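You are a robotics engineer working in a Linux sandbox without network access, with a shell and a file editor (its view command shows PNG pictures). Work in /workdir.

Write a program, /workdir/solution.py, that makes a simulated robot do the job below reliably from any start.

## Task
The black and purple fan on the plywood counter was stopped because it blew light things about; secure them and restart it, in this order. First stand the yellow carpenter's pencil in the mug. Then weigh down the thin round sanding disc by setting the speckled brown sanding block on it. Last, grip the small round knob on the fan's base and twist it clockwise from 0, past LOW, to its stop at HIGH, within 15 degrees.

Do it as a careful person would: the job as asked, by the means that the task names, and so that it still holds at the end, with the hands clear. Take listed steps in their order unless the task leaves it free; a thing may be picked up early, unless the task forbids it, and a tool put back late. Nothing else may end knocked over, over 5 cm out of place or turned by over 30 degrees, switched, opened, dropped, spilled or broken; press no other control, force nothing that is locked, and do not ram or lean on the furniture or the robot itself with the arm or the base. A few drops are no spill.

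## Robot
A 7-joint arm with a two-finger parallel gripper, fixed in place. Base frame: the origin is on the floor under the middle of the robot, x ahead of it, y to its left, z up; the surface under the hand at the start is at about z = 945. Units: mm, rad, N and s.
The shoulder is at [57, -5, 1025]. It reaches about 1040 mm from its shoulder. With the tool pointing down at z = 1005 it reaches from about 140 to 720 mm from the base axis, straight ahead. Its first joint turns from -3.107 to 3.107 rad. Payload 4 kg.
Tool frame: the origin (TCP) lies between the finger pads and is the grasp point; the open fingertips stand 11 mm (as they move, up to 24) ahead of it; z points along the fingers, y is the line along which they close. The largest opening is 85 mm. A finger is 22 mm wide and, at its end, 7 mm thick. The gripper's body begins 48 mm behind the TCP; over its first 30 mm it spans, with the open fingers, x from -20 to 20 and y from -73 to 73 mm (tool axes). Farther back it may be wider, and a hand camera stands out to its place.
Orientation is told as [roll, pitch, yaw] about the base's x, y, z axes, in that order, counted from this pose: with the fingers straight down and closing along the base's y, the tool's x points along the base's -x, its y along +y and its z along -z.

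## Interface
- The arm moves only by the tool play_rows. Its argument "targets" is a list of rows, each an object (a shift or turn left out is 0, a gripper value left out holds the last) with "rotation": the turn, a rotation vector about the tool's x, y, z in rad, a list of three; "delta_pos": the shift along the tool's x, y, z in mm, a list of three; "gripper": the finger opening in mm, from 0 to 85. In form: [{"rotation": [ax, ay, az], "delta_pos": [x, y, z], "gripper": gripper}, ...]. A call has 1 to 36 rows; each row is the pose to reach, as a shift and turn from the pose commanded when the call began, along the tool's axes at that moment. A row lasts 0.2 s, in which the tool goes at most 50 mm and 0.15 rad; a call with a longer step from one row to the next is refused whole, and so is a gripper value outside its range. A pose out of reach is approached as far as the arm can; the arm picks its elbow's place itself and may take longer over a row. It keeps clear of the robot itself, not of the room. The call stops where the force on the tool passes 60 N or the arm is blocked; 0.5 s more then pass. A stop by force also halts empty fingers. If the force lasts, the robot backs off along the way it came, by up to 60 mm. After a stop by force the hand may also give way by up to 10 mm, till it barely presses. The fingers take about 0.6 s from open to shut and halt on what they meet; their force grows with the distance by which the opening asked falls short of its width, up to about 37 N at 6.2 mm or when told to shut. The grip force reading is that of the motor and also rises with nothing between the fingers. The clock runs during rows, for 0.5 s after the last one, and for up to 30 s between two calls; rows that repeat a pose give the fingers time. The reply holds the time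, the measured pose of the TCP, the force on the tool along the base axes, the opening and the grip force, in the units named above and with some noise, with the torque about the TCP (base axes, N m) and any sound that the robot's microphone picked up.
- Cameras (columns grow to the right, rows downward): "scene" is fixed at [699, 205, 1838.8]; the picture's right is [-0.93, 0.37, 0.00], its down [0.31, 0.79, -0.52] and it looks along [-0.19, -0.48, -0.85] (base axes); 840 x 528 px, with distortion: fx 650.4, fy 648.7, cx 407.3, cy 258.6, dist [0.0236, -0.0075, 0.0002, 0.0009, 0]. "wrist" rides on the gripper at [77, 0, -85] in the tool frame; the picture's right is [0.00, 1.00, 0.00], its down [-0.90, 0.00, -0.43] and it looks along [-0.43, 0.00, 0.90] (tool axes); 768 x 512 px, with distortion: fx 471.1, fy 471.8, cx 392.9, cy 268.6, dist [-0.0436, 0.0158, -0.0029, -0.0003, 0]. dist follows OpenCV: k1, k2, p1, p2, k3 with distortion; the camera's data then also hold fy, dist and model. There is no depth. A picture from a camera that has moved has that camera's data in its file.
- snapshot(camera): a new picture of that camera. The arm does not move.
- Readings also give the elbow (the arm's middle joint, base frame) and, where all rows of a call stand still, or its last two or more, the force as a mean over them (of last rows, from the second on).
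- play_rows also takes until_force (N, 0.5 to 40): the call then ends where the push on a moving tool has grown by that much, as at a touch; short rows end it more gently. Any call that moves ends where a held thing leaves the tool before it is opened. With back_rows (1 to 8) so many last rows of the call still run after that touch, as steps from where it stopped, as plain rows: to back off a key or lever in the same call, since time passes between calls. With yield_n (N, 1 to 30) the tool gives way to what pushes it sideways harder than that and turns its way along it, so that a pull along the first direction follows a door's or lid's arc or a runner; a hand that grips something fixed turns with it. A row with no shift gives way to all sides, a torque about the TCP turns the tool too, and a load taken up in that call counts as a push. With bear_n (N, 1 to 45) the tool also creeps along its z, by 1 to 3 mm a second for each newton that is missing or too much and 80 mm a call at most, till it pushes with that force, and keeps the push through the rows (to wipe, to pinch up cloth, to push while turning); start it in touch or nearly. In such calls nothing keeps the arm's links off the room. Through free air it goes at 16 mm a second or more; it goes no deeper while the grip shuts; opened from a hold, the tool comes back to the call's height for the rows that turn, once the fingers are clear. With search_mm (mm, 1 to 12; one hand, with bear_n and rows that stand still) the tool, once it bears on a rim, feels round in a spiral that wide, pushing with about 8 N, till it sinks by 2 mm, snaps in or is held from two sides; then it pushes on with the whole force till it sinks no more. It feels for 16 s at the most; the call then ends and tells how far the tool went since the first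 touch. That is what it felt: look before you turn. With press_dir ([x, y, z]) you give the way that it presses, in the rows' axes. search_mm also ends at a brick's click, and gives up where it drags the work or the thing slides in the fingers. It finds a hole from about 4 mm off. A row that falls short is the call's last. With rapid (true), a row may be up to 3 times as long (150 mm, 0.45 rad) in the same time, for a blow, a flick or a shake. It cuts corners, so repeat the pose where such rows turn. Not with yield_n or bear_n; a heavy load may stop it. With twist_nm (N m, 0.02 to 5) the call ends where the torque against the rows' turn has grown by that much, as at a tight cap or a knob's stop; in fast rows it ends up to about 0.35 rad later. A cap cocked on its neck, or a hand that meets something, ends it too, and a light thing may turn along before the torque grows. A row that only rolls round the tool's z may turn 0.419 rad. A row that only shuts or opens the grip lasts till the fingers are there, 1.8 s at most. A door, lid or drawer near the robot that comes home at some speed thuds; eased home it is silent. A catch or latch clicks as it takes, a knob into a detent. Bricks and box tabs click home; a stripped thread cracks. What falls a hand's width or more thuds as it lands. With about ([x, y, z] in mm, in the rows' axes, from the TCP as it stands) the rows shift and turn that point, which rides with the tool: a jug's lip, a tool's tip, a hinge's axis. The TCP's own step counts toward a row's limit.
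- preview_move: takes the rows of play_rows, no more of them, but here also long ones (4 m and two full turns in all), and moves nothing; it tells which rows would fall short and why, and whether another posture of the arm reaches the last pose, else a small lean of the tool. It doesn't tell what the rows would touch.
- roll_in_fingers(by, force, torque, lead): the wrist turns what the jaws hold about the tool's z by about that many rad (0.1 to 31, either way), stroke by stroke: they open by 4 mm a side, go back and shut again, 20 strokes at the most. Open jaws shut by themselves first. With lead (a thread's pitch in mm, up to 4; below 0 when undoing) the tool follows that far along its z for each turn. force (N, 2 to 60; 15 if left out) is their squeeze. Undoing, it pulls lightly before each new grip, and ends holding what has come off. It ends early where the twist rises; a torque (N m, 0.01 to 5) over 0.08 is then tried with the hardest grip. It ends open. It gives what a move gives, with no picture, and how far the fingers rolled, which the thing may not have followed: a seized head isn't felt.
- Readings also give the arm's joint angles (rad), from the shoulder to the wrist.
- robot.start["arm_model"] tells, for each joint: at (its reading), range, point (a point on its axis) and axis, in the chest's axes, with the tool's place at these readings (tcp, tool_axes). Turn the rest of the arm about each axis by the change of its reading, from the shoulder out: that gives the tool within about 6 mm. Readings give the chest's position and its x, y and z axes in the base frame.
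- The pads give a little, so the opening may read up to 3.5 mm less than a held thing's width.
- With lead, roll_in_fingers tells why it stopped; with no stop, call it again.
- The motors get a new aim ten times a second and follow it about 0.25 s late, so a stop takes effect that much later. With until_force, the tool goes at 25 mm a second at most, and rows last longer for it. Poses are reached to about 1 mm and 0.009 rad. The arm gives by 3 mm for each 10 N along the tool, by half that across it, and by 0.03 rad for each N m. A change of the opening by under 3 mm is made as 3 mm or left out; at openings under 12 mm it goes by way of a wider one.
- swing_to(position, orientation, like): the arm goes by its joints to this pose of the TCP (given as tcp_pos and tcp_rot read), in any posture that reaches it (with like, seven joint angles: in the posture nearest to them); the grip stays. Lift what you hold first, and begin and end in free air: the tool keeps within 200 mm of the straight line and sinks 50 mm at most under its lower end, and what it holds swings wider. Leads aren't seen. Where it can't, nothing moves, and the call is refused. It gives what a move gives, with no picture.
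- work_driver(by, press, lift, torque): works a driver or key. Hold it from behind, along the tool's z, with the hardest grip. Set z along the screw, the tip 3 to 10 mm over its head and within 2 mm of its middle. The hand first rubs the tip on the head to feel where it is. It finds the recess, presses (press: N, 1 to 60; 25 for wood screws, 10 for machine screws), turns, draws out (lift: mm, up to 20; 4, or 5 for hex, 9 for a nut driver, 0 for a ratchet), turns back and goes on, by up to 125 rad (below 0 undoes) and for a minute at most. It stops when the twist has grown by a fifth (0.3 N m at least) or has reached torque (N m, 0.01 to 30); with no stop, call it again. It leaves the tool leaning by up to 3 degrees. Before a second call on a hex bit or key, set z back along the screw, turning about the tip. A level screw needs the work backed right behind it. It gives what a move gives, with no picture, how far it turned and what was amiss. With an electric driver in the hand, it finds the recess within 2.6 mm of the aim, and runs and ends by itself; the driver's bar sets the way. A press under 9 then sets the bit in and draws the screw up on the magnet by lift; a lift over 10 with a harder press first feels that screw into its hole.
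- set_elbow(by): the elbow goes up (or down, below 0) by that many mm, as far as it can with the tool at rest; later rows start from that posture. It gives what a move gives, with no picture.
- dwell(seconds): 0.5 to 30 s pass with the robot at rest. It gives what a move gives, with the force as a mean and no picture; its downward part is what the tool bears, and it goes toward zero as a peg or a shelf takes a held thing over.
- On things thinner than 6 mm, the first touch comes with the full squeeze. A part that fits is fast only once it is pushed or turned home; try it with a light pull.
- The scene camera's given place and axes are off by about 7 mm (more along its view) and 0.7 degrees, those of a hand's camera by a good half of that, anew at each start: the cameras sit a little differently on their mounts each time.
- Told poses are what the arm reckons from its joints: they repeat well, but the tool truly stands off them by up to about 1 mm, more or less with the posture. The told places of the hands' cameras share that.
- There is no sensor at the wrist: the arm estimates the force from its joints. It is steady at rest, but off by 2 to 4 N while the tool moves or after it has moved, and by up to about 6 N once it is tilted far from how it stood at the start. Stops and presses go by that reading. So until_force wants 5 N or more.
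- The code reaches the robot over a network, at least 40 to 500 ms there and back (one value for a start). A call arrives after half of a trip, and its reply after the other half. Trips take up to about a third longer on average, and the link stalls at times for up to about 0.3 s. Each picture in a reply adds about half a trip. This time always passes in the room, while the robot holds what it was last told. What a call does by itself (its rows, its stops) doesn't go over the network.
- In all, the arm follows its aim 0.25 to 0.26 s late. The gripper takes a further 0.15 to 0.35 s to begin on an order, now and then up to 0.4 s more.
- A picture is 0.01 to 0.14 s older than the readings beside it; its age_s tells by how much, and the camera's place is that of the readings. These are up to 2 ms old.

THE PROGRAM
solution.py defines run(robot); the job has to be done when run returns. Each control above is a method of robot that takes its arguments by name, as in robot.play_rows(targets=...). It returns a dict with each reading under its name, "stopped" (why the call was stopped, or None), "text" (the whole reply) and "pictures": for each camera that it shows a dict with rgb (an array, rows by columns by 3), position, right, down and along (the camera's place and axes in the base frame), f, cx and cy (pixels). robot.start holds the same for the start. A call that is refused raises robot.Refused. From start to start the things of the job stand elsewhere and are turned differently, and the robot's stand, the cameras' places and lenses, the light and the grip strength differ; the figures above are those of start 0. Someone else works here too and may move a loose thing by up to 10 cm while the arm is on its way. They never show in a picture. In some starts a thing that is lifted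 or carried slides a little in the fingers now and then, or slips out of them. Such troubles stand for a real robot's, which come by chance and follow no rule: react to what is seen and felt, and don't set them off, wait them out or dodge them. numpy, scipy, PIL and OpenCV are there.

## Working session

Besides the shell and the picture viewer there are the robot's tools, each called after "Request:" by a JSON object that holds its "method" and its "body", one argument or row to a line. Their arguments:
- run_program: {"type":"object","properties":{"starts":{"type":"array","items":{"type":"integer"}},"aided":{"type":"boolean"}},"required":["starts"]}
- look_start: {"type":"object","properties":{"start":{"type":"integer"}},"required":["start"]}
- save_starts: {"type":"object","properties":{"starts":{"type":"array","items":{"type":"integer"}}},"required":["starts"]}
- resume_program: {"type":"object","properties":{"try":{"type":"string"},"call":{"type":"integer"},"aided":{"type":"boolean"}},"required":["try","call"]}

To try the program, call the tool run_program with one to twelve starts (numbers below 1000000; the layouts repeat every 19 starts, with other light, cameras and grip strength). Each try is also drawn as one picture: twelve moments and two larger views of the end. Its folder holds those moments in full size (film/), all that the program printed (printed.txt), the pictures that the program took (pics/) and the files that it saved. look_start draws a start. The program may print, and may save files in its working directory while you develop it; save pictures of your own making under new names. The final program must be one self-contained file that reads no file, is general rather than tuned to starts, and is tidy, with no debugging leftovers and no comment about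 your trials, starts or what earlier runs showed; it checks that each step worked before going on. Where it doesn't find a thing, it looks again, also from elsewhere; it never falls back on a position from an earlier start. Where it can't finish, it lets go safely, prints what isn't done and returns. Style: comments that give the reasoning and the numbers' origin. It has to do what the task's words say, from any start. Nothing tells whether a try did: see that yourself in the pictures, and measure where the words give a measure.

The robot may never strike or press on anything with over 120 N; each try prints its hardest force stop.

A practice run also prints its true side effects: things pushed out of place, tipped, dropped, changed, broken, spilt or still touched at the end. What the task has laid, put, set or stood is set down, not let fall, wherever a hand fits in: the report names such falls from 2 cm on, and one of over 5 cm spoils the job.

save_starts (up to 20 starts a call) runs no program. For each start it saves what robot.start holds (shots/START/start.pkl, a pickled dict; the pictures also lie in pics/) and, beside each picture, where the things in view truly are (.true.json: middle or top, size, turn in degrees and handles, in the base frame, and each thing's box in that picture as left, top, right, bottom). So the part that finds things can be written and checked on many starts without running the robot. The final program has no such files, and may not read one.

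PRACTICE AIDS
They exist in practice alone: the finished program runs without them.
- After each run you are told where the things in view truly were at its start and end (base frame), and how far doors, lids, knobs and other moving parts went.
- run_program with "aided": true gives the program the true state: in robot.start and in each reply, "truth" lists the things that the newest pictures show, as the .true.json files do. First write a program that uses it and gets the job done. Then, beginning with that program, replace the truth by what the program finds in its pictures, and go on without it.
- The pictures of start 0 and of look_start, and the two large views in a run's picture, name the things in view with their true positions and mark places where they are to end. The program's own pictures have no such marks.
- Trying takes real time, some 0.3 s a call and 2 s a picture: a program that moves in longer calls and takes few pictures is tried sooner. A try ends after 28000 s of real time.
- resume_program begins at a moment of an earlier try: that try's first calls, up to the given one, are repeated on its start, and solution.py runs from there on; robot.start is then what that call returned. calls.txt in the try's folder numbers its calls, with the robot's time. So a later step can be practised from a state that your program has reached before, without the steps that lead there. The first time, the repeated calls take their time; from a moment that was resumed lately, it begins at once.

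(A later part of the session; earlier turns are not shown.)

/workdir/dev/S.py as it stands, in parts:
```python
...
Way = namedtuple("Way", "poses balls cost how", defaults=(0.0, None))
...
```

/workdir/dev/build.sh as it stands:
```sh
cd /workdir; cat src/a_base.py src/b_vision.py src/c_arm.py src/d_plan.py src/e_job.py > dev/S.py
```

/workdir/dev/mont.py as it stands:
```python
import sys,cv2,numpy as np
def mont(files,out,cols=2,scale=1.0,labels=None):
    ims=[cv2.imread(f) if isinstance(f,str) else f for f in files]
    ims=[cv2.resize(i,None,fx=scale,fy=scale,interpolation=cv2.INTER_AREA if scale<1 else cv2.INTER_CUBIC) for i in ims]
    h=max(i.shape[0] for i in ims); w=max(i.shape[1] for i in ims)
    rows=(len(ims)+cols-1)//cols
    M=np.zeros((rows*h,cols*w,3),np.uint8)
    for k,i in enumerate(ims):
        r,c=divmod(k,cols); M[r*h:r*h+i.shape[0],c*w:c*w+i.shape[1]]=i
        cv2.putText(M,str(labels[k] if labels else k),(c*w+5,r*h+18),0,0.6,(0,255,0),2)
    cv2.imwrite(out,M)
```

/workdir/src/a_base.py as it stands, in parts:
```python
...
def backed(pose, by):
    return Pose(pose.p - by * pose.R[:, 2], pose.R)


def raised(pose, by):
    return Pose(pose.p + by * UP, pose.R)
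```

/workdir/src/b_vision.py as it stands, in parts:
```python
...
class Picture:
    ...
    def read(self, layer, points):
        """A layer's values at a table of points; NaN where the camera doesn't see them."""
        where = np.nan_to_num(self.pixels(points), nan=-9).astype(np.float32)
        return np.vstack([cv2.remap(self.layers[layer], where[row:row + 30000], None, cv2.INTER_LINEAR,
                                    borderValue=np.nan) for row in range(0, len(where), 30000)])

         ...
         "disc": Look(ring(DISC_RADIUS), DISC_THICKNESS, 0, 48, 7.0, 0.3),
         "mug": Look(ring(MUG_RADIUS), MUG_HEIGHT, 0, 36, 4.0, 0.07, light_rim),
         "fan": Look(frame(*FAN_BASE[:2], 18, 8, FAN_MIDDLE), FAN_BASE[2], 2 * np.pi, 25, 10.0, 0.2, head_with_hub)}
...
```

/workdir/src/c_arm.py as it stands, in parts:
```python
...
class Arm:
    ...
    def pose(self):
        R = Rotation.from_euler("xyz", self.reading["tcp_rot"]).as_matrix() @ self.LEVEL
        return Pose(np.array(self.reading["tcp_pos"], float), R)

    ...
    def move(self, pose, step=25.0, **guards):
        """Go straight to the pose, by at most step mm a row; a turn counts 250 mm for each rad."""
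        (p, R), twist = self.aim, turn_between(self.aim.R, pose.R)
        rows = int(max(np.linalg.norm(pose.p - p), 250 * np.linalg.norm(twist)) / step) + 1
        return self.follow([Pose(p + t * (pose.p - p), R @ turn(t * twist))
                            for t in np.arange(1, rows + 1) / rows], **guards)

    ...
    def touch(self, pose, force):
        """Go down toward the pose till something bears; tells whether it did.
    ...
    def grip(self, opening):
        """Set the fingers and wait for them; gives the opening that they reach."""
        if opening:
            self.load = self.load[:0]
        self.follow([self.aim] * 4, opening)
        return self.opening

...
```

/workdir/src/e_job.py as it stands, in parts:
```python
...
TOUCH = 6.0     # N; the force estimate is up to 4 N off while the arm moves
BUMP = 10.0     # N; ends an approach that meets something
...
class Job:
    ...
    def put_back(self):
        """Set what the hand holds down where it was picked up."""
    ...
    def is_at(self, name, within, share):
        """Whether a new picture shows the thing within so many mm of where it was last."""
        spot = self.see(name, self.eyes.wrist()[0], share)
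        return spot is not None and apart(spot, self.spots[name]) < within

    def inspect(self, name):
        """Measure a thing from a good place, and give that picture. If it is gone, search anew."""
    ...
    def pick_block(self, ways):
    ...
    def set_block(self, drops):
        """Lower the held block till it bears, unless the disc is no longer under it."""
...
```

```bash
cd /workdir && cat src/e_job.py; cat dev/wrap.py; cat dev/mk.sh
```

```text
# ---------------------------------------------------------------- the job

LOOSE = ("pencil", "mug", "block", "disc")
TRIES = 6       # for each step, and so for each time that its thing is moved or slips
TOUCH = 6.0     # N; the force estimate is up to 4 N off while the arm moves
BUMP = 10.0     # N; ends an approach that meets something
SEARCH = 150.0  # a thing may be moved by 100 mm, and a look from afar may be 50 mm off
PINCH = 32.0    # from the pencil's end: the fingers stay over the rim when it stands in the mug


def apart(one, other):
    return np.linalg.norm(one.at - other.at)


class Job:
    """The three steps, each with an attempt and a check."""

    def __init__(self, robot):
        self.arm = Arm(robot)
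        self.eyes = Eyes(robot, self.arm)
        self.spots = {}
        self.plan = Planner(self.arm, self.spots, self.middle_of_things())
        self.carried = self.origin = None       # what was picked up last, and the way to it
        self.hold = self.pointer = None         # how the pencil is held; the knob's heading

    def insist(self, is_done, attempt):
        for _ in range(TRIES):
            if is_done():
                return
            try:
                attempt()
            except Slipped:
                self.spots[self.carried] = Spot(np.append(self.arm.pose.p[:2], COUNTER), 0.0)
                self.arm.grip(85)
                self.arm.move(raised(self.arm.aim, 40), step=10, until_force=BUMP)
        if not is_done():
            raise Unfinished(f"{TRIES} attempts have failed")

    def put_back(self):
        """Set what the hand holds down where it was picked up."""
        arm, grasp = self.arm, self.origin.poses[-1]
        if not self.plan.take([Way([raised(grasp, 80)], arm.balls())], least=0):
            arm.move(raised(grasp, 80), step=5, until_force=BUMP)
        arm.touch(raised(grasp, -8), TOUCH)
        arm.grip(min(85, arm.opening + 22))
        arm.move(self.origin.poses[0], step=10)
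        self.spots[self.carried] = Spot(np.append(grasp.p[:2], COUNTER), bearing(grasp.R[:, 0]))

    def withdraw(self):
        """Let go of whatever is held, and take the hand clear of everything."""
        try:
            if self.arm.holds:
                self.put_back()
        except Slipped:
            print(f"The {self.carried} has slipped from the fingers.")
        self.plan.take([self.overview(0, lean) for lean in deg([30, 50])])

    # ------------------------------------------------------------ looking

    def middle_of_things(self):
        """Where to begin looking: among the loose things in the scene camera's picture."""
        for _ in range(3):
            picture = Picture(self.eyes.snap("scene"))
            found = [find(name, picture, self.arm.shoulder, 1000, share=0.6) for name in LOOSE]
            places = [spot.at for spot in found if spot]
            if len(places) > 1:
                return np.median(places, axis=0)
        return np.append(self.arm.pose.p[:2], COUNTER)

    def overview(self, swivel, lean):
        """A pose that passes over the fan wherever that stands; its top is 400 mm above the counter."""
        toward = self.plan.radial(self.plan.middle)
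        out = min(480, np.linalg.norm((self.plan.middle - self.arm.shoulder)[:2]) + 30)
        at = np.append(self.arm.shoulder[:2], COUNTER + 435) + out * heading(toward)
        return Way([Pose(at, tool_axes(toward + swivel, lean))], self.arm.balls())

    def survey(self, names):
        """Find these things anywhere in reach, turning the camera till all have shown."""
        missing = set(names)
        for swivel, lean in deg([(0, 62), (0, 30), (-35, 55), (35, 55), (-60, 35), (60, 35), (0, 5)]):
            if self.plan.take([self.overview(swivel, lean)]):
                picture, _ = self.eyes.wrist()
                found = {name: find(name, picture, self.arm.shoulder, 1050) for name in missing}
                self.spots.update({name: spot for name, spot in found.items() if spot})
                missing = {name for name in missing if found[name] is None}
            if not missing:
                return
        raise Unfinished(f"the {' and the '.join(sorted(missing))} could not be found")

    def view(self, point, azimuth, tilt, distance, side=0.0):
        """The pose from which the wrist camera shows the point just above the fingers."""
        sight, R = tool_axes(azimuth, tilt)[:, 2], tool_axes(azimuth, tilt + CAMERA_PITCH - 0.1)
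        return Pose(point - distance * (sight + side * R[:, 1]) - R @ CAMERA_PLACE, R)

    def views(self, name, distance):
        """Ways to look at a loose thing from above, past any load, or at the fan from its front."""
        spot, balls = self.spots[name], self.arm.balls()
        if name == "fan":
            return [Way([self.view(spot.at + KNOB_TOP * UP, spot.yaw + swivel, tilt, distance + 50)], balls, abs(swivel))
                    for swivel, tilt in grid((0, 0.3, -0.3, 0.6, -0.6), (0.7, 0.85, 1.0))]
        sides = (0.45, -0.45) if self.arm.holds else (0,)
        return [Way([self.view(spot.at, self.plan.radial(spot.at) + swivel, tilt, distance, side)], balls,
                    abs(tilt) + 0.3 * abs(swivel))
                for swivel, tilt, side in grid(np.linspace(-1.8, 1.8, 7), (0, 0.25, -0.25, 0.5, 0.75), sides)]

    def see(self, name, picture, share=0.9):
        """Measure a thing near where it was last; None if the picture doesn't show it there."""
        last, period = self.spots[name], LOOKS[name].period
        spot = find(name, picture, last.at, SEARCH, share, last.yaw if name == "fan" else None)
        if spot and period:
            spot = Spot(spot.at, last.yaw + wrap(spot.yaw - last.yaw, period))
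        return spot

    def is_at(self, name, within, share):
        """Whether a new picture shows the thing within so many mm of where it was last."""
        spot = self.see(name, self.eyes.wrist()[0], share)
        return spot is not None and apart(spot, self.spots[name]) < within

    def inspect(self, name):
        """Measure a thing from a good place, and give that picture. If it is gone, search anew."""
        for distance in (330, 450, 330, 400, 450, 330):
            if not self.plan.take(self.views(name, distance), least=35):
                continue
            picture, _ = self.eyes.wrist()
            last, spot = self.spots[name], self.see(name, picture)
            if spot is None:
                if distance == 450:
                    self.survey([name])
                continue
            self.spots[name] = spot
            for other in set(self.plan.obstacles()) & {"mug", "block"} - {name}:
                seen = self.see(other, picture)             # an obstacle may have been moved too
                if seen and apart(seen, self.spots[other]) > 40:
                    self.spots[other] = seen
            if apart(spot, last) < 60:                      # else it is seen too much from the side
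                return picture
        raise Unfinished(f"there is no good view of the {name}")

    def look_around(self):
        """Find everything, and measure what the hand has to keep clear of."""
        self.survey(LOOKS)
        self.see_pointer(self.inspect("fan"))
        self.inspect("block")

    def close_in(self, name, way, grasp):
        """Look at a thing from the start of the way, and fit the way to it; None if it has moved."""
        spot = self.see(name, self.eyes.wrist()[0], share=0.7)
        if spot is None:
            return None
        last, self.spots[name] = self.spots[name], spot
        if apart(spot, last) > 12 or abs(spot.yaw - last.yaw) > deg(8):
            return None
        way = grasp(spot, *way.how)
        return way if self.arm.move(way.poses[0]) else None

    # ------------------------------------------------------------ the pencil

    def pencil_stands(self):
        picture = self.inspect("mug")
        self.plan.pencil_lean = find_standing_pencil(picture, self.spots["mug"])
        return self.plan.pencil_lean is not None

    def pencil_grasp(self, spot, end, lean, opening):
        """Pinch the pencil near one end, with the fingers leaning toward the other.

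        Tipping the hand back then lets the pencil hang. The lower corner of the
        22 mm wide fingertips is 1 mm above the counter.
        """
        azimuth = spot.yaw + end
        R = tool_axes(azimuth, lean)
        corner = spot.at - (PENCIL[0] / 2 - PINCH) * heading(azimuth) + UP
        grasp = Pose(corner - R @ [-11, 0, fingertip(PENCIL[1])], R)
        near = raised(grasp, 12)
        return Way([raised(backed(near, 45), 35), near, grasp], hand_balls(opening),
                   abs(lean - deg(42)) * 3 + (36 - opening) / 20, (end, lean, opening))

    def pick_pencil(self):
        arm = self.arm
        self.inspect("pencil")
        hows = grid((0, np.pi), deg([15, 25, 33, 42, 50]), (36, 27))
        way = self.plan.take([self.pencil_grasp(self.spots["pencil"], *how) for how in hows], least=2)
        if way is None:
            raise Unfinished("there is no room to grasp the pencil")
        _, lean, opening = way.how
        arm.grip(opening)
        way = self.close_in("pencil", way, self.pencil_grasp)
        if way is None:
            return False
        above, near, grasp = way.poses
        if arm.move(near, step=5, until_force=BUMP) and self.is_at("pencil", 8, share=0.6):
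            # The pencil is only 7 mm thick: feel for the counter, and grip 2 mm above it.
            arm.move(raised(grasp, -6), step=1.5, until_force=TOUCH)
            height = arm.pose.p[2] - grasp.p[2]
            arm.ease(8)
            if height < 4 and arm.move(raised(grasp, height + 2), step=3) and 5 < arm.grip(0) < 20:
                self.carried, self.origin = "pencil", way
                self.take_hold(Hold([-11, 0, fingertip(PENCIL[1])] + 2.5 * pad_direction(lean - np.pi / 2),
                                    lean, PENCIL[0] - PINCH))
                return arm.move(raised(grasp, 70), step=10) or True
            arm.grip(opening)
        arm.move(above, step=10)
        return False

    def take_hold(self, hold):
        self.hold = hold
        along = np.arange(hold.length - PENCIL[0] - PENCIL_POINT, hold.length + PENCIL_POINT, 12)
        self.arm.load = np.c_[hold.pinch + np.outer(along, pad_direction(hold.angle)), np.full(len(along), 8)]

    def pencil_pose(self, R, height):
        """The pose that puts the yellow part's lower end at this height in the mug.

        That end passes the rim in the middle; lower down, the slanting pencil is centred as a whole.
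        """
        along = R @ pad_direction(self.hold.angle)
        aside = (along / -along[2] + UP) * max(0, MUG_HEIGHT - height) / 2
        return Pose(self.spots["mug"].at + height * UP + aside - R @ self.hold.pinch - self.hold.length * along, R)

    def pencil_drop(self, azimuth, slant):
        """Slanted so that it sinks against the rim away from the hand, and from the next step."""
        R = tool_axes(azimuth, self.hold.angle + slant - np.pi / 2)
        top = Spot(self.spots["mug"].at - 60 * heading(azimuth), 0)
        in_the_way = sum(max(0, 1 - apart(top, self.spots[name]) / 220) for name in ("block", "disc"))
        poses = [self.pencil_pose(R, height) for height in (MUG_HEIGHT + 55, MUG_HEIGHT, MUG_FLOOR)]
        return Way([*poses, backed(poses[-1], 90)], hand_balls(36), abs(slant - deg(10)) * 3 + 2 * in_the_way)

    def insert_pencil(self):
        """Lower the held pencil into the mug; let go only if it stands on the bottom."""
        arm = self.arm
        for _ in range(4):
            way = self.plan.take([self.pencil_drop(*how) for how in deg(grid(range(0, 360, 15), (10, 18)))], least=1)
            if way is None:
                return False
            planned = self.hold
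            self.take_hold(find_held_pencil(*self.eyes.wrist(hide=False), planned, arm.opening) or planned)
            if abs(self.hold.angle - planned.angle) < deg(10):
                break
        R = way.poses[0].R
        above = self.pencil_pose(R, MUG_HEIGHT + 55)
        arm.move(above, step=10)
        # With the end just inside the rim, the camera sees half of the mug.
        if (arm.move(self.pencil_pose(R, MUG_HEIGHT + PENCIL_POINT + 5), step=5, until_force=TOUCH)
                and arm.move(self.pencil_pose(R, MUG_HEIGHT - 15), step=4, until_force=TOUCH)
                and self.is_at("mug", 18, share=0.3)):
            bottom = self.pencil_pose(R, MUG_FLOOR)
            # Point down it bears 22 mm early; the rim would stop it 87 mm early.
            if arm.touch(raised(bottom, -15), TOUCH) and arm.pose.p[2] - bottom.p[2] < 45:
                arm.grip(36)
                self.plan.pencil_lean = bearing(-R @ pad_direction(self.hold.angle))
                arm.move(backed(arm.aim, 90), step=12)
                arm.grip(85)
                return True
        arm.move(above, step=10)
        return False

    def stand_pencil(self):
        if self.pick_pencil():
            for _ in range(3):
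                if self.insert_pencil():
                    return
                self.inspect("mug")
            self.put_back()

    # ------------------------------------------------------------ the block

    def block_lies(self):
        picture = self.inspect("disc")
        block = find("block", picture, self.spots["disc"].at, 100)
        if block:
            self.spots["block"] = block
        return block is not None and apart(block, self.spots["disc"]) < 25

    def block_pose(self, at, azimuth, lean, shift):
        """Across the block's width, shift mm ahead of its middle, the fingertips 5 mm above its foot."""
        height = 5 + fingertip(BLOCK[1]) * np.cos(lean) + 11 * np.sin(lean)
        return Pose(at + height * UP + (shift - 5 * np.sin(lean)) * heading(azimuth), tool_axes(azimuth, lean))

    def block_balls(self, lean, shift):
        pose = self.block_pose(np.zeros(3), 0.0, lean, shift)
        return np.c_[(grid((-40, 0, 40), (-16, 16), [15]) - pose.p) @ pose.R, np.full(6, 20)]

    def block_grasp(self, spot, end, lean, shift):
        grasp = self.block_pose(spot.at, spot.yaw + end, lean, shift)
        return Way([raised(backed(grasp, 70), 40), raised(backed(grasp, 35), 20), raised(grasp, 60), grasp],
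                   hand_balls(85), abs(lean - deg(45)) + abs(shift) / 40, (end, lean, shift))

    def block_drop(self, at, azimuth, lean, shift, cost=0.0):
        down = self.block_pose(at, azimuth, lean, shift)
        return Way([raised(down, 50), raised(down, 25), raised(backed(down, 50), 30), down],
                   np.vstack([hand_balls(85), self.block_balls(lean, shift)]), cost)

    def drops_on_disc(self, lean, shift):
        """In the disc's middle; else 14 mm off it, away from the mug or toward the robot."""
        at = self.spots["disc"].at + DISC_THICKNESS * UP
        toward = self.plan.radial(at)
        offsets = [np.zeros(3), 14 * heading(bearing(at - self.spots["mug"].at)), -14 * heading(toward)]
        return [self.block_drop(at + offset, toward + swivel, lean, shift, np.linalg.norm(offset) / 10)
                for swivel in deg(np.arange(-105, 106, 15)) for offset in offsets]

    def drops_at(self, spot, lean, shift):
        return [self.block_drop(spot.at, spot.yaw + end, lean, shift) for end in (0, np.pi)]

    def block_grasps(self, spot, drops):
        """The ways to grasp the block at the spot after which one of the drops can follow."""
        ways = []
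        for how in grid(deg([0, 15, 25, 32, 38, 45, 53]), (0, 15, 30, -15, -30)):
            grasps = self.plan.rank([self.block_grasp(spot, end, *how) for end in (0, np.pi)], ignore=["block"])
            ends = grasps and self.plan.rank(drops(*how), ignore=["block"])
            if ends:
                ways += [way._replace(cost=way.cost + ends[0][0]) for _, way, _ in grasps]
        return ways

    def plan_block(self):
        """Grasps, and the drops that follow them: on the disc if that can be done in one go.

        A far disc needs a leaning hand, for which there may be no room at the
        block. The block is then first turned and shifted for a better grasp.
        """
        spot = self.spots["block"]
        ways = self.block_grasps(spot, self.drops_on_disc)
        if ways:
            return ways, self.drops_on_disc
        toward = heading(bearing(self.spots["disc"].at - spot.at))
        for shift, swivel in grid((40, 0, 80), deg([45, -45, 70, -70, 20, -20, 0])):
            rest = Spot(spot.at + shift * toward, self.plan.radial(spot.at) + swivel)
            drops = functools.partial(self.drops_at, rest)
            ways = self.block_grasps(spot, drops)
            if ways and self.block_grasps(rest, self.drops_on_disc):
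                return ways, drops
        raise Unfinished("there is no room to grasp the block")

    def pick_block(self, ways):
        arm = self.arm
        way = self.plan.take(ways, ignore=["block"])
        way = way and self.close_in("block", way, self.block_grasp)
        if way is None:
            return False
        grasp = way.poses[-1]
        if arm.move(grasp, step=5, until_force=BUMP) and self.is_at("block", 10, share=0.4):
            if abs(arm.grip(0) - BLOCK[1]) < 5:
                self.carried, self.origin = "block", way
                arm.load = self.block_balls(*way.how[1:])
                del self.spots["block"]
                return arm.move(raised(grasp, 60), step=10) or True
            arm.grip(85)
        arm.move(way.poses[0], step=10)
        return False

    def set_block(self, drops):
        """Lower the held block till it bears, unless the disc is no longer under it."""
        arm = self.arm
        way = self.plan.take(drops(*self.origin.how[1:]))
        if way is None:
            return False
        above, low, clear, down = way.poses
        arm.move(low, step=5, until_force=BUMP)
        # The disc shows on both sides of the block. 14 N also level a block that has tipped in the grip.
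        if ((drops != self.drops_on_disc or self.is_at("disc", 10, share=0.2))
                and arm.touch(raised(down, -12), 14.0) and arm.pose.p[2] - down.p[2] < 20):
            arm.grip(85)
            arm.move(clear, step=12)
            self.spots["block"] = Spot(np.append(down.p[:2], COUNTER), bearing(down.R[:, 0]))
            return True
        arm.move(above, step=10)
        return False

    def weigh_disc(self):
        self.inspect("block")
        ways, drops = self.plan_block()
        if self.pick_block(ways):
            for _ in range(2):
                if self.set_block(drops):
                    return
                self.inspect("disc")
            self.put_back()

    # ------------------------------------------------------------ the knob

    def see_pointer(self, picture):
        """Read the knob. Its pointer also places the fan better than the base's rounded edges do."""
        fan = self.spots["fan"]
        pointer = find_pointer(picture, fan)
        if pointer:
            self.spots["fan"], self.pointer = Spot(pointer.at, fan.yaw), pointer.yaw - fan.yaw
        return pointer is not None

    def knob_is_high(self):
        return self.pointer is not None and self.pointer - POINTER_AT_HIGH < deg(5)

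    def knob_pose(self, swivel, lean):
        """The head overhangs the knob, so the hand comes from the front, nearly level."""
        fan = self.spots["fan"]
        R = tool_axes(fan.yaw + swivel, lean)
        return Pose(fan.at + KNOB_WAIST * UP - 12 * R[:, 2], R)

    def knob_stroke(self, first, span, lean):
        """A swing of the hand round the knob, as wide as the fan's yoke and the other things allow."""
        arc = [self.knob_pose(swivel, lean) for swivel in np.linspace(first, first - span, 5)]
        return Way([raised(backed(arc[2], 130), 70), raised(backed(arc[0], 65), 10), *arc, backed(arc[-1], 65)],
                   hand_balls(50), (deg(44) - span) * 2 + abs(2 * first - span) + abs(lean - deg(75)) * 3,
                   (first, span, lean))

    def turn_knob(self):
        arm = self.arm
        self.see_pointer(self.inspect("fan"))
        hows = deg(grid((21, 16, 8, 0, -8), (42, 32, 22, 14), (68, 75, 82)))
        way = self.plan.take([self.knob_stroke(*how) for how in hows], least=3)
        if way is None:
            raise Unfinished("there is no room to reach the knob")
        first, span, lean = way.how

        def look():
            return self.see_pointer(self.eyes.wrist(hide=False)[0])

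        arm.grip(50)
        if look() and arm.move(self.knob_stroke(*way.how).poses[1], step=10, until_force=BUMP):
            for _ in range(int(deg(120) / span) + 4):
                if not look() or self.knob_is_high():
                    break
                if not arm.move(self.knob_pose(first, lean), step=6, until_force=BUMP) or not look():
                    break
                # The fan slides easily, so the last stroke goes only 2 degrees past the stop.
                stroke = min(span, self.pointer - POINTER_AT_HIGH + deg(2))
                if abs(arm.grip(0) - 28) < 6:
                    arm.move(self.knob_pose(first - stroke, lean), step=10, twist_nm=0.9)
                arm.grip(50)
            arm.move(raised(backed(arm.aim, 65), 10), step=10)
        arm.move(way.poses[0], step=15)


def run(robot):
    job = Job(robot)
    steps = [("stand the pencil in the mug", job.pencil_stands, job.stand_pencil),
             ("set the block on the disc", job.block_lies, job.weigh_disc),
             ("turn the knob to HIGH", job.knob_is_high, job.turn_knob)]
    try:
        job.look_around()
        while steps:
            job.insist(*steps[0][1:])
            steps.pop(0)
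    except (Unfinished, robot.Refused) as reason:
        print(f"Stopped: {reason}. Not done: {'; '.join(step[0] for step in steps)}.")
    job.withdraw()


# ---- development logging
import pickle as _pk, traceback as _tb, builtins as _bi, time as _tm
_inner = run
_lines = []
_depth = [0]
def _f(x):
    if isinstance(x, (np.ndarray, float, np.floating)): return np.array2string(np.asarray(x), precision=2 if np.abs(x).max(initial=0) < 7 else 1, suppress_small=True, max_line_width=200)
    if isinstance(x, Way): return 'Way' + _f(np.array(x.how if x.how is not None else 0.0)) + _f(x.poses[0].p)
    if isinstance(x, Spot): return 'Spot' + _f(np.r_[x.at[:2], np.degrees(x.yaw)])
    if isinstance(x, Hold): return 'Hold' + _f(np.r_[np.degrees(x.angle), x.length])
    if isinstance(x, tuple): return '(' + ' '.join(map(_f, x)) + ')'
    if isinstance(x, (str, bool, np.bool_, int, type(None))): return str(x)
    return '.'
def print(*a):
    _lines.append('  ' * _depth[0] + ' '.join(map(_f, a)))
    if a and str(a[0]).startswith(('Stopped', 'The ')): _bi.print(*a)
_truth = {}
def _trace(owner, name, head=False):
    f = getattr(owner, name) if owner else globals()[name]
    def g(*a, **k):
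        if head: print('>', name, *[x for x in a if isinstance(x, str)]); _depth[0] += 1
        try: r = f(*a, **k)
        except Slipped: print('SLIPPED'); raise
        finally: _depth[0] -= head
        extra = ''
        if name == 'best_fit':
            o = _truth.get('dial' if a[0] == 'fan' else a[0]); r2 = r
            if o:
                c = np.array(o['centre'][:2]) - (19 * heading(deg(o['yaw']))[:2] if a[0] == 'mug' else 0); extra = 'err ' + _f(r[0][:2] - c) + ' true yaw %s z %s' % (o.get('yaw'), o['centre'][2])
            print(' fit', a[0], np.r_[r[0][:2], np.degrees(r[0][2])], float(r[1]), 'shown %.2f' % np.isfinite(outline_steps(a[0], a[1], r[0][None], 1)).mean(), extra)
        elif not head or r is False: print(name, *[x for x in a if isinstance(x, str)], '->', r)
        return r
    setattr(owner, name, g) if owner else globals().__setitem__(name, g)
for _n in 'survey inspect pick_pencil insert_pencil pick_block set_block plan_block turn_knob put_back withdraw'.split(): _trace(Job, _n, True)
for _n in 'is_at close_in block_lies'.split(): _trace(Job, _n)
for _n in 'best_fit find_pointer find_standing_pencil find_held_pencil camera_error'.split(): _trace(None, _n)
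_trace(Planner, 'take')
class _Log:
    def __init__(s, robot): s._r = robot; s.start = robot.start; s.Refused = robot.Refused; s.log = [('start', {}, robot.start)]
    def __getattr__(s, name):
        def call(**kw):
            try: r = getattr(s._r, name)(**kw)
            except s._r.Refused as e:
                print('REFUSED', name, str(e)[:200]); raise
            s.log.append((name, kw, r)); n = len(s.log) - 1
            for o in r.get('truth', []) if r.get('pictures') else []: _truth[o['name'].split()[-1]] = o
            extra = [l[:60] for l in r['text'].split('\n') if l.startswith('heard')]
            if name == 'snapshot': print('#', n, kw['camera'])
            elif r['stopped'] or extra: print('#', n, name, 't', r.get('time'), 'z', r['tcp_pos'][2], str(r['stopped'])[:60], str(extra))
            elif name == 'swing_to': print('#', n, 'swing t', r['time'], np.array(r['joint angles']))
            elif 'gripper' in kw.get('targets', [{}])[0]: print('#', n, 'grip', r['grip_width'], np.array(r['contact_force']))
            return r
        return call
def run(robot):
    w = _Log(robot)
    try: _inner(w)
    except Exception: print(_tb.format_exc()); _bi.print('CRASH', _tb.format_exc()[-300:])
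    for name, kw, r in w.log:
        for p in r.get('pictures', {}).values():
            p['png'] = cv2.imencode('.png', p['rgb'])[1]; p['rgb'] = None
    _pk.dump(w.log, open('log.pkl', 'wb')); open('out.txt', 'w').write('\n'.join(_lines) + '\n')
cd /workdir; sh dev/build.sh; if [ "$1" = clean ]; then cp dev/S.py solution.py; else cat dev/S.py dev/wrap.py > solution.py; fi; python -m pyflakes dev/S.py 2>&1 | head; python -c "import ast;ast.parse(open('solution.py').read())"; wc -l dev/S.py
```

```bash
cd /workdir && ls runs | tail -8; grep -v "swing t\|camera_error\| wrist$" runs/014_start76/out.txt | cut -c1-130 | head -150
```

```text
011_start67
011_start68
011_start71
011_start72
012_start71
013_start71
014_start76
014_start80
# 1 scene
 fit pencil [ 617.3 -251.5  168.8] 0.74 shown 1.00 err [ 3.3 12.5] true yaw -11.0 z 948.0
 fit mug [ 628.3 -111.8    0. ] 0.24 shown 1.00 err [ 3.3 10.4] true yaw -81.0 z 992.0
 fit block [ 470.6 -241.8   69.9] 0.24 shown 1.00 err [-1.4 16.2] true yaw 69.0 z 960.0
 fit disc [ 746.5 -113.7    0. ] 0.96 shown 1.00 err [ 6.5 13.3] true yaw -180.0 z 946.0
> survey
  take -> Way0.[ 517.8 -144.6 1380. ]
   fit pencil [ 611.6 -263.2  168.7] 0.93 shown 0.97 err [-2.39  0.78] true yaw -11.0 z 948.0
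   fit disc [ 737.9 -125.5    0. ] 0.78 shown 1.00 err [-2.08  1.48] true yaw -180.0 z 946.0
   fit mug [ 625.2 -121.9    0. ] 0.33 shown 1.00 err [0.16 0.3 ] true yaw -81.0 z 992.0
   fit block [ 548.2 -266.1  162. ] 0. shown 0.62 err [76.2 -8.1] true yaw 69.0 z 960.0
   fit fan [ 746.7 -541.8  331.5] 0.62 shown 1.00 err [-0.33 -2.84] true yaw None z 995.0
  take -> Way0.[ 517.8 -144.6 1380. ]
   fit block [ 472.5 -258.2   68.6] 0.29 shown 1.00 err [ 0.5  -0.16] true yaw 69.0 z 960.0
> inspect fan
  take -> Way0.[ 562.2 -441.8 1183.4]
   fit fan [ 744.5 -546.7  333.9] 0.49 shown 1.00 err [-2.5 -7.7] true yaw None z 995.0
   fit block [ 331.6 -308.1    0. ] 0. shown 0.00 err [-140.4  -50.1] true yaw 69.0 z 960.0
   fit mug [ 687.9 -260.1    0. ] 0. shown 0.12 err [  62.9 -137.9] true yaw -81.0 z 992.0
find_pointer -> Spot[ 747.4 -541.6  391.7]
> inspect block
  take -> Way0.[ 435.5 -235.  1168.9]
   fit block [ 472.5 -257.7   68.3] 0.27 shown 1.00 err [0.47 0.32] true yaw 69.0 z 960.0
   fit mug [ 628.  -121.7    0. ] 0.15 shown 0.50 err [2.96 0.51] true yaw -81.0 z 992.0
> inspect mug
  take -> Way0.[ 582.5 -112.7 1168.9]
   fit mug [ 624.5 -124.5    0. ] 0.39 shown 1.00 err [-0.5  -2.29] true yaw -81.0 z 992.0
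   fit block [ 457.4 -282.2   66.2] 0.07 shown 0.39 err [-14.6 -24.2] true yaw 69.0 z 960.0
find_standing_pencil -> None
> pick_pencil
  > inspect pencil
    take -> Way0.[ 572.2 -244.4 1168.9]
     fit pencil [ 613.3 -263.7  168.6] 0.99 shown 1.00 err [-0.74  0.28] true yaw -11.0 z 948.0
     fit block [ 470.5 -253.3   63.8] 0.22 shown 1.00 err [-1.54  4.71] true yaw 69.0 z 960.0
     fit mug [ 625.5 -121.5    0. ] 0.29 shown 0.90 err [0.49 0.77] true yaw -81.0 z 992.0
  take -> Way[ 3.1  0.6 36. ][ 543.3 -249.6 1056.8]
  # 15 grip 36.3 [-2.1  1.1  1.4]
   fit pencil [ 613.2 -264.2  168.5] 1. shown 1.00 err [-0.83 -0.22] true yaw -11.0 z 948.0
  close_in pencil -> Way[ 3.1  0.6 36. ][ 543.3 -250.  1056.8]
   fit pencil [ 613.  -264.3  168.6] 1. shown 1.00 err [-1.   -0.35] true yaw -11.0 z 948.0
  is_at pencil -> True
  # 20 play_rows t 52.7 z 970.8 stopped in row 13: the force on the tool changed by as much  []
  # 23 grip 15.2 [-4.   1.1  1. ]
> insert_pencil
  take -> Way0.[ 623.5 -126.3 1219.1]
  find_held_pencil -> Hold[ 37.6 123. ]
   fit mug [ 626.2 -123.8    0. ] 0.15 shown 0.47 err [ 1.15 -1.58] true yaw -81.0 z 992.0
  is_at mug -> True
  # 32 play_rows t 81.6 z 1100.4 stopped in row 25: the force on the tool changed by as much  []
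  # 34 play_rows t 84.3 z 1100.3 stopped in row 5: the force on the tool changed by as much a []
  # 35 grip 35.6 [-2.1  1.   2.3]
  # 37 grip 85.1 [-1.4  1.   0.7]
> inspect mug
  take -> Way0.[ 581.9 -115.1 1168.9]
   fit mug [ 623.8 -124.1    0. ] 0.34 shown 1.00 err [-1.24 -1.86] true yaw -81.0 z 992.0
   fit block [ 485.5 -260.5   76.5] 0.07 shown 0.70 err [13.5 -2.5] true yaw 69.0 z 960.0
find_standing_pencil -> 1.05
> inspect disc
  take -> Way0.[ 695.  -117.6 1168.9]
   fit disc [ 739.6 -126.7    0. ] 0.98 shown 1.00 err [-0.41  0.3 ] true yaw -180.0 z 946.0
   fit block [ 555.7 -124.8   -0.8] 0.03 shown 0.60 err [ 83.7 133.2] true yaw 69.0 z 960.0
   fit mug [ 622.9 -123.6    0. ] 0.28 shown 0.88 err [-2.16 -1.33] true yaw -81.0 z 992.0
 fit block [ 659.9 -117.7  168.7] 0.01 shown 1.00 err [187.9 140.3] true yaw 69.0 z 960.0
block_lies -> False
> inspect block
  take -> Way0.[ 435.5 -234.6 1168.9]
   fit block [ 472.1 -257.5   67.9] 0.3 shown 1.00 err [0.09 0.52] true yaw 69.0 z 960.0
   fit mug [ 627.2 -122.2    0. ] 0.14 shown 0.50 err [2.16 0.04] true yaw -81.0 z 992.0
> plan_block
> pick_block
  take -> Way[ 3.1  0.3 15. ][ 473.7 -253.4 1078. ]
   fit block [ 472.4 -257.8   69. ] 0.29 shown 1.00 err [0.35 0.17] true yaw 69.0 z 960.0
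  close_in block -> Way[ 3.1  0.3 15. ][ 473.9 -253.7 1078. ]
   fit block [ 473.  -256.4   68.7] 0.11 shown 0.51 err [0.98 1.59] true yaw 69.0 z 960.0
  is_at block -> True
  # 49 grip 62.1 [-1.6  1.6  0.5]
> set_block
  take -> Way0.[ 764.  -135.9 1022.4]
   fit disc [ 734.3 -125.3    0. ] 0.05 shown 0.07 err [-5.71  1.65] true yaw -180.0 z 946.0
  is_at disc -> False
set_block -> False
> inspect disc
  take -> Way0.[ 603.8 -201.  1168.9]
   fit disc [ 740.  -126.1    0. ] 0.8 shown 0.88 err [0.04 0.89] true yaw -180.0 z 946.0
  take -> Way0.[ 577.2 -302.4 1267.4]
   fit disc [ 739.8 -127.2    0. ] 0.96 shown 1.00 err [-0.21 -0.22] true yaw -180.0 z 946.0
   fit mug [ 625.3 -122.     0. ] 0.23 shown 0.85 err [0.24 0.23] true yaw -81.0 z 992.0
> set_block
  take -> Way0.[ 764.2 -136.5 1022.4]
   fit disc [ 724.  -125.5    0. ] 0.07 shown 0.12 err [-16.    1.5] true yaw -180.0 z 946.0
  is_at disc -> False
set_block -> False
> inspect disc
  take -> Way0.[ 603.9 -201.4 1168.9]
   fit disc [ 740. -124.    0.] 0.83 shown 0.88 err [0.01 3.  ] true yaw -180.0 z 946.0
  take -> Way0.[ 577.3 -302.8 1267.4]
   fit disc [ 739.9 -127.     0. ] 0.96 shown 1.00 err [-0.11 -0.02] true yaw -180.0 z 946.0
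   fit mug [ 625.2 -121.7    0. ] 0.23 shown 0.85 err [0.15 0.5 ] true yaw -81.0 z 992.0
> put_back
  take -> Way0.[ 467.4 -270.6 1050.4]
  # 72 play_rows t 176.8 z 1000.6 stopped in row 23: the force on the tool changed by as much  []
  # 74 play_rows t 179.5 z 1000.9 stopped in row 4: the force on the tool changed by as much a []
  # 75 grip 84.9 [-0.8  1.  -0.2]
> inspect disc
  take -> Way0.[ 697.  -119.  1168.9]
   fit disc [ 739.8 -126.6    0. ] 0.98 shown 1.00 err [-0.25  0.41] true yaw -180.0 z 946.0
   fit block [ 547.5 -146.   168.6] 0.02 shown 0.60 err [ 73.5 108. ] true yaw 69.0 z 960.0
   fit mug [ 623.1 -123.8    0. ] 0.27 shown 0.82 err [-1.89 -1.61] true yaw -81.0 z 992.0
 fit block [ 658.5 -108.5   -0.7] 0.01 shown 1.00 err [184.5 145.5] true yaw 69.0 z 960.0
block_lies -> False
> inspect block
  take -> Way0.[ 431.1 -246.5 1168.9]
   fit block [ 473.9 -253.7   68.7] 0.28 shown 1.00 err [-0.12  0.3 ] true yaw 69.0 z 960.0
   fit mug [ 626.6 -121.8    0. ] 0.09 shown 0.45 err [1.56 0.43] true yaw -81.0 z 992.0
> plan_block
> pick_block
  take -> Way[ 0.   0.3 15. ][ 475.5 -249.6 1078. ]
   fit block [ 474.2 -254.6   69.5] 0.3 shown 1.00 err [ 0.22 -0.6 ] true yaw 69.0 z 960.0
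  close_in block -> Way[ 0.   0.3 15. ][ 475.8 -250.5 1078. ]
   fit block [ 475.3 -252.2   69.6] 0.12 shown 0.51 err [1.29 1.84] true yaw 69.0 z 960.0
  is_at block -> True
  # 87 grip 62.1 [-0.1  0.8  0.1]
> set_block
  take -> Way0.[ 764.2 -135.8 1022.4]
   fit disc [ 734.5 -125.4    0. ] 0.07 shown 0.07 err [-5.48  1.57] true yaw -180.0 z 946.0
  is_at disc -> False
set_block -> False
> inspect disc
  take -> Way0.[ 604.  -200.9 1168.9]
   fit disc [ 740.5 -126.4    0. ] 0.8 shown 0.88 err [0.46 0.64] true yaw -180.0 z 946.0
  take -> Way0.[ 577.5 -302.3 1267.4]
   fit disc [ 740.  -127.1    0. ] 0.97 shown 1.00 err [-0.05 -0.11] true yaw -180.0 z 946.0
   fit mug [ 625.5 -122.     0. ] 0.24 shown 0.85 err [0.48 0.28] true yaw -81.0 z 992.0
> set_block
  take -> Way0.[ 764.4 -136.4 1022.4]
   fit disc [ 734.7 -125.1    0. ] 0.05 shown 0.07 err [-5.26  1.9 ] true yaw -180.0 z 946.0
  is_at disc -> False
set_block -> False
> inspect disc
  take -> Way0.[ 604.1 -201.3 1168.9]
   fit disc [ 739.8 -126.8    0. ] 0.8 shown 0.88 err [-0.21  0.23] true yaw -180.0 z 946.0
  take -> Way0.[ 577.5 -302.7 1267.4]
   fit disc [ 740.1 -127.     0. ] 0.98 shown 1.00 err [ 0.05 -0.01] true yaw -180.0 z 946.0
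   fit mug [ 625.4 -122.1    0. ] 0.23 shown 0.85 err [0.39 0.16] true yaw -81.0 z 992.0
> put_back
  take -> Way0.[ 469.4 -267.4 1050.4]
  # 110 play_rows t 270.9 z 981.7 stopped in row 31: the force on the tool changed by as much  []
  # 112 play_rows t 273.8 z 981.2 stopped in row 5: the force on the tool changed by as much a []
  # 113 grip 84.9 [-1.   0.7  0.3]
> inspect disc
```

```bash
cd /workdir && cat dev/logs.py | head -40; grep -n "wrist$\|set_block\|put_back" runs/014_start76/out.txt | sed -n 1,60p | tr '\n' ';' | cut -c1-1500
```

```text
import sys,glob,pickle; sys.path.insert(0,'/workdir/dev')
import numpy as np,cv2
from mont import mont
def pics(run):
    out=[]
    for n,(name,kw,r) in enumerate(pickle.load(open(f'{run}/log.pkl','rb'))):
        for c,p in r.get('pictures',{}).items():
            p=dict(p); p['rgb']=cv2.imdecode(p['png'],1); out.append((n,c,p,r))
    return out
if __name__=='__main__':
    run=sorted(glob.glob('/workdir/runs/*'+sys.argv[1]))[-1]; P=pics(run)
    if len(sys.argv)>3: P=[p for p in P if p[0] in map(int,sys.argv[3].split(','))]
    else: P=[p for p in P if p[1]=='wrist'][1:]
    s=float(sys.argv[2]); mont([p[2]['rgb'][...,::-1] for p in P],'/workdir/dev/m1.png',min(len(P),int(1900/(768*s))),s,[p[0] for p in P])
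9:  # 3 wrist;18:  # 5 wrist;24:  # 7 wrist;33:  # 9 wrist;40:  # 11 wrist;49:    # 13 wrist;56:  # 16 wrist;59:  # 19 wrist;68:  # 27 wrist;70:  # 31 wrist;80:  # 39 wrist;87:  # 41 wrist;96:  # 43 wrist;103:  # 45 wrist;106:  # 48 wrist;110:> set_block;114:  # 54 wrist;117:set_block -> False;122:  # 58 wrist;126:  # 60 wrist;129:> set_block;133:  # 64 wrist;136:set_block -> False;141:  # 68 wrist;145:  # 70 wrist;148:> put_back;158:  # 79 wrist;167:  # 81 wrist;174:  # 83 wrist;177:  # 86 wrist;181:> set_block;185:  # 92 wrist;188:set_block -> False;193:  # 96 wrist;197:  # 98 wrist;200:> set_block;204:  # 102 wrist;207:set_block -> False;212:  # 106 wrist;216:  # 108 wrist;219:> put_back;229:  # 117 wrist;238:  # 119 wrist;245:  # 121 wrist;248:  # 124 wrist;252:> set_block;256:  # 130 wrist;259:set_block -> False;264:  # 134 wrist;268:  # 136 wrist;271:> set_block;275:  # 140 wrist;284:  # 147 wrist;294:    # 149 wrist;303:  # 153 wrist;305:  # 155 wrist;307:  # 157 wrist;311:  # 161 wrist;313:  # 163 wrist;318:  # 167 wrist;
```

```bash
cd /workdir && python dev/logs.py 014_start76 0.6 48,54,58,60,64,68,70,92,102
```

```text
(no output)
```

View /workdir/dev/m1.png

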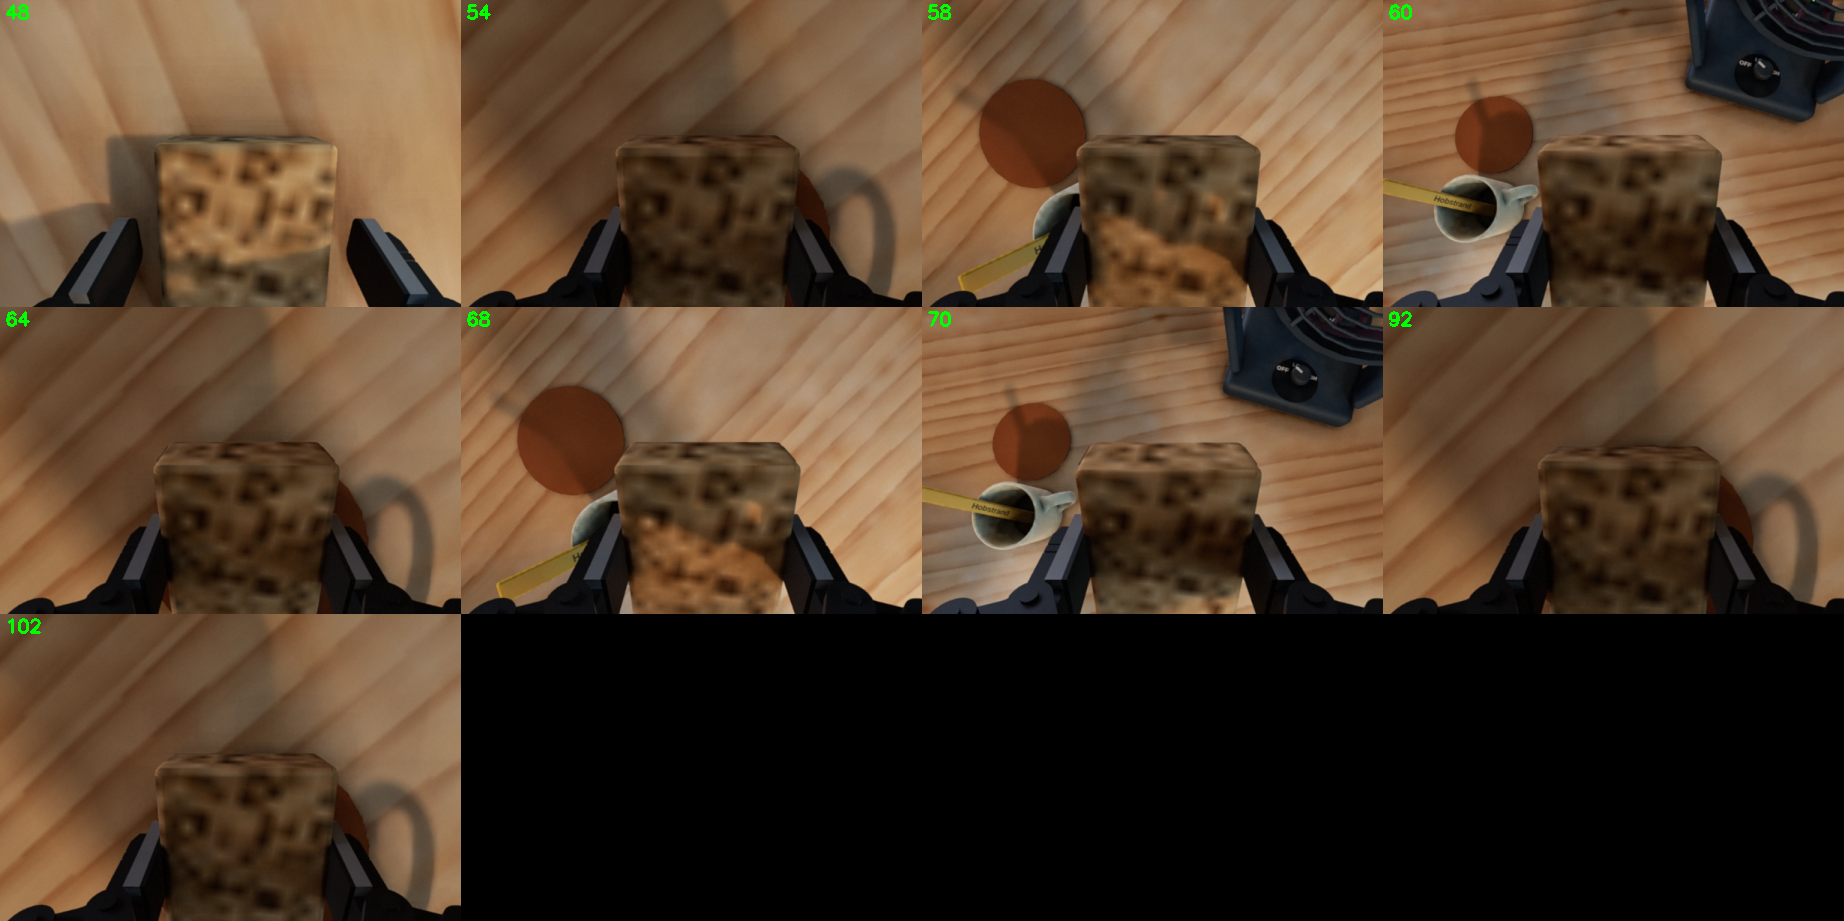

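```bash
cd /workdir && python - <<'E'
import re
p='src/e_job.py'; s=open(p).read()
def rep(a,b):
    global s
    assert s.count(a)==1,(s.count(a),a)
    s=s.replace(a,b)
rep('''BUMP = 10.0     # N; ends an approach that meets something
''','''BUMP = 10.0     # N; ends an approach that meets something
SETTLE = 14.0   # N; overcomes the pads' friction, so a thing that has tipped in them comes to lie flat
''')
rep("arm.touch(raised(grasp, -8), TOUCH)","arm.touch(raised(grasp, -8), SETTLE)")
rep('''                return arm.move(raised(grasp, 70), step=10) or True
''','''                arm.move(raised(grasp, 70), step=10)
                return True
''')
rep('''                return arm.move(raised(grasp, 60), step=10) or True
''','''                arm.move(raised(grasp, 60), step=10)
                return True
''')
rep('self.is_at("block", 10, share=0.4)','self.is_at("block", 10, share=0.3)')
rep("return Way([raised(down, 50), raised(down, 25), raised(backed(down, 50), 30), down],","return Way([raised(down, 50), raised(backed(down, 50), 30), down],")
rep('''        """Lower the held block till it bears, unless the disc is no longer under it."""
''','''        """Lower the held block till it lies flat. It hides the disc, so the check comes afterwards."""
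''')
rep('''        above, low, clear, down = way.poses
        arm.move(low, step=5, until_force=BUMP)
        # The disc shows on both sides of the block. 14 N also level a block that has tipped in the grip.
        if ((drops != self.drops_on_disc or self.is_at("disc", 10, share=0.2))
                and arm.touch(raised(down, -12), 14.0) and arm.pose.p[2] - down.p[2] < 20):
''','''        above, clear, down = way.poses
        if arm.touch(raised(down, -12), SETTLE) and arm.pose.p[2] - down.p[2] < 20:
''')
rep('''        if self.pick_block(ways):
            for _ in range(2):
                if self.set_block(drops):
                    return
                self.inspect("disc")
            self.put_back()
''','''        if self.pick_block(ways) and not self.set_block(drops):
            self.put_back()
''')
open(p,'w').write(s)
p='src/b_vision.py'; s=open(p).read()
rep("4.0, 0.07, light_rim","4.0, 0.12, light_rim")
open(p,'w').write(s)
E
sh dev/mk.sh
cat > dev/sum.sh <<'E'
for d in /workdir/runs/$1_*; do echo "== $(basename $d) $(tail -1 $d/calls.txt | cut -c1-40)"; grep -n "False$\|> None$\|SLIPPED\|REFUSED\|Stopped\|Traceback\|Error\|put_back\|> survey" $d/out.txt | grep -v "block_lies -> False\|find_standing_pencil -> None" | tr -s ' ' | tr '\n' ';' | cut -c1-400; echo; done
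E
```

```text
python3.13: No module named pyflakes
1198 dev/S.py
```

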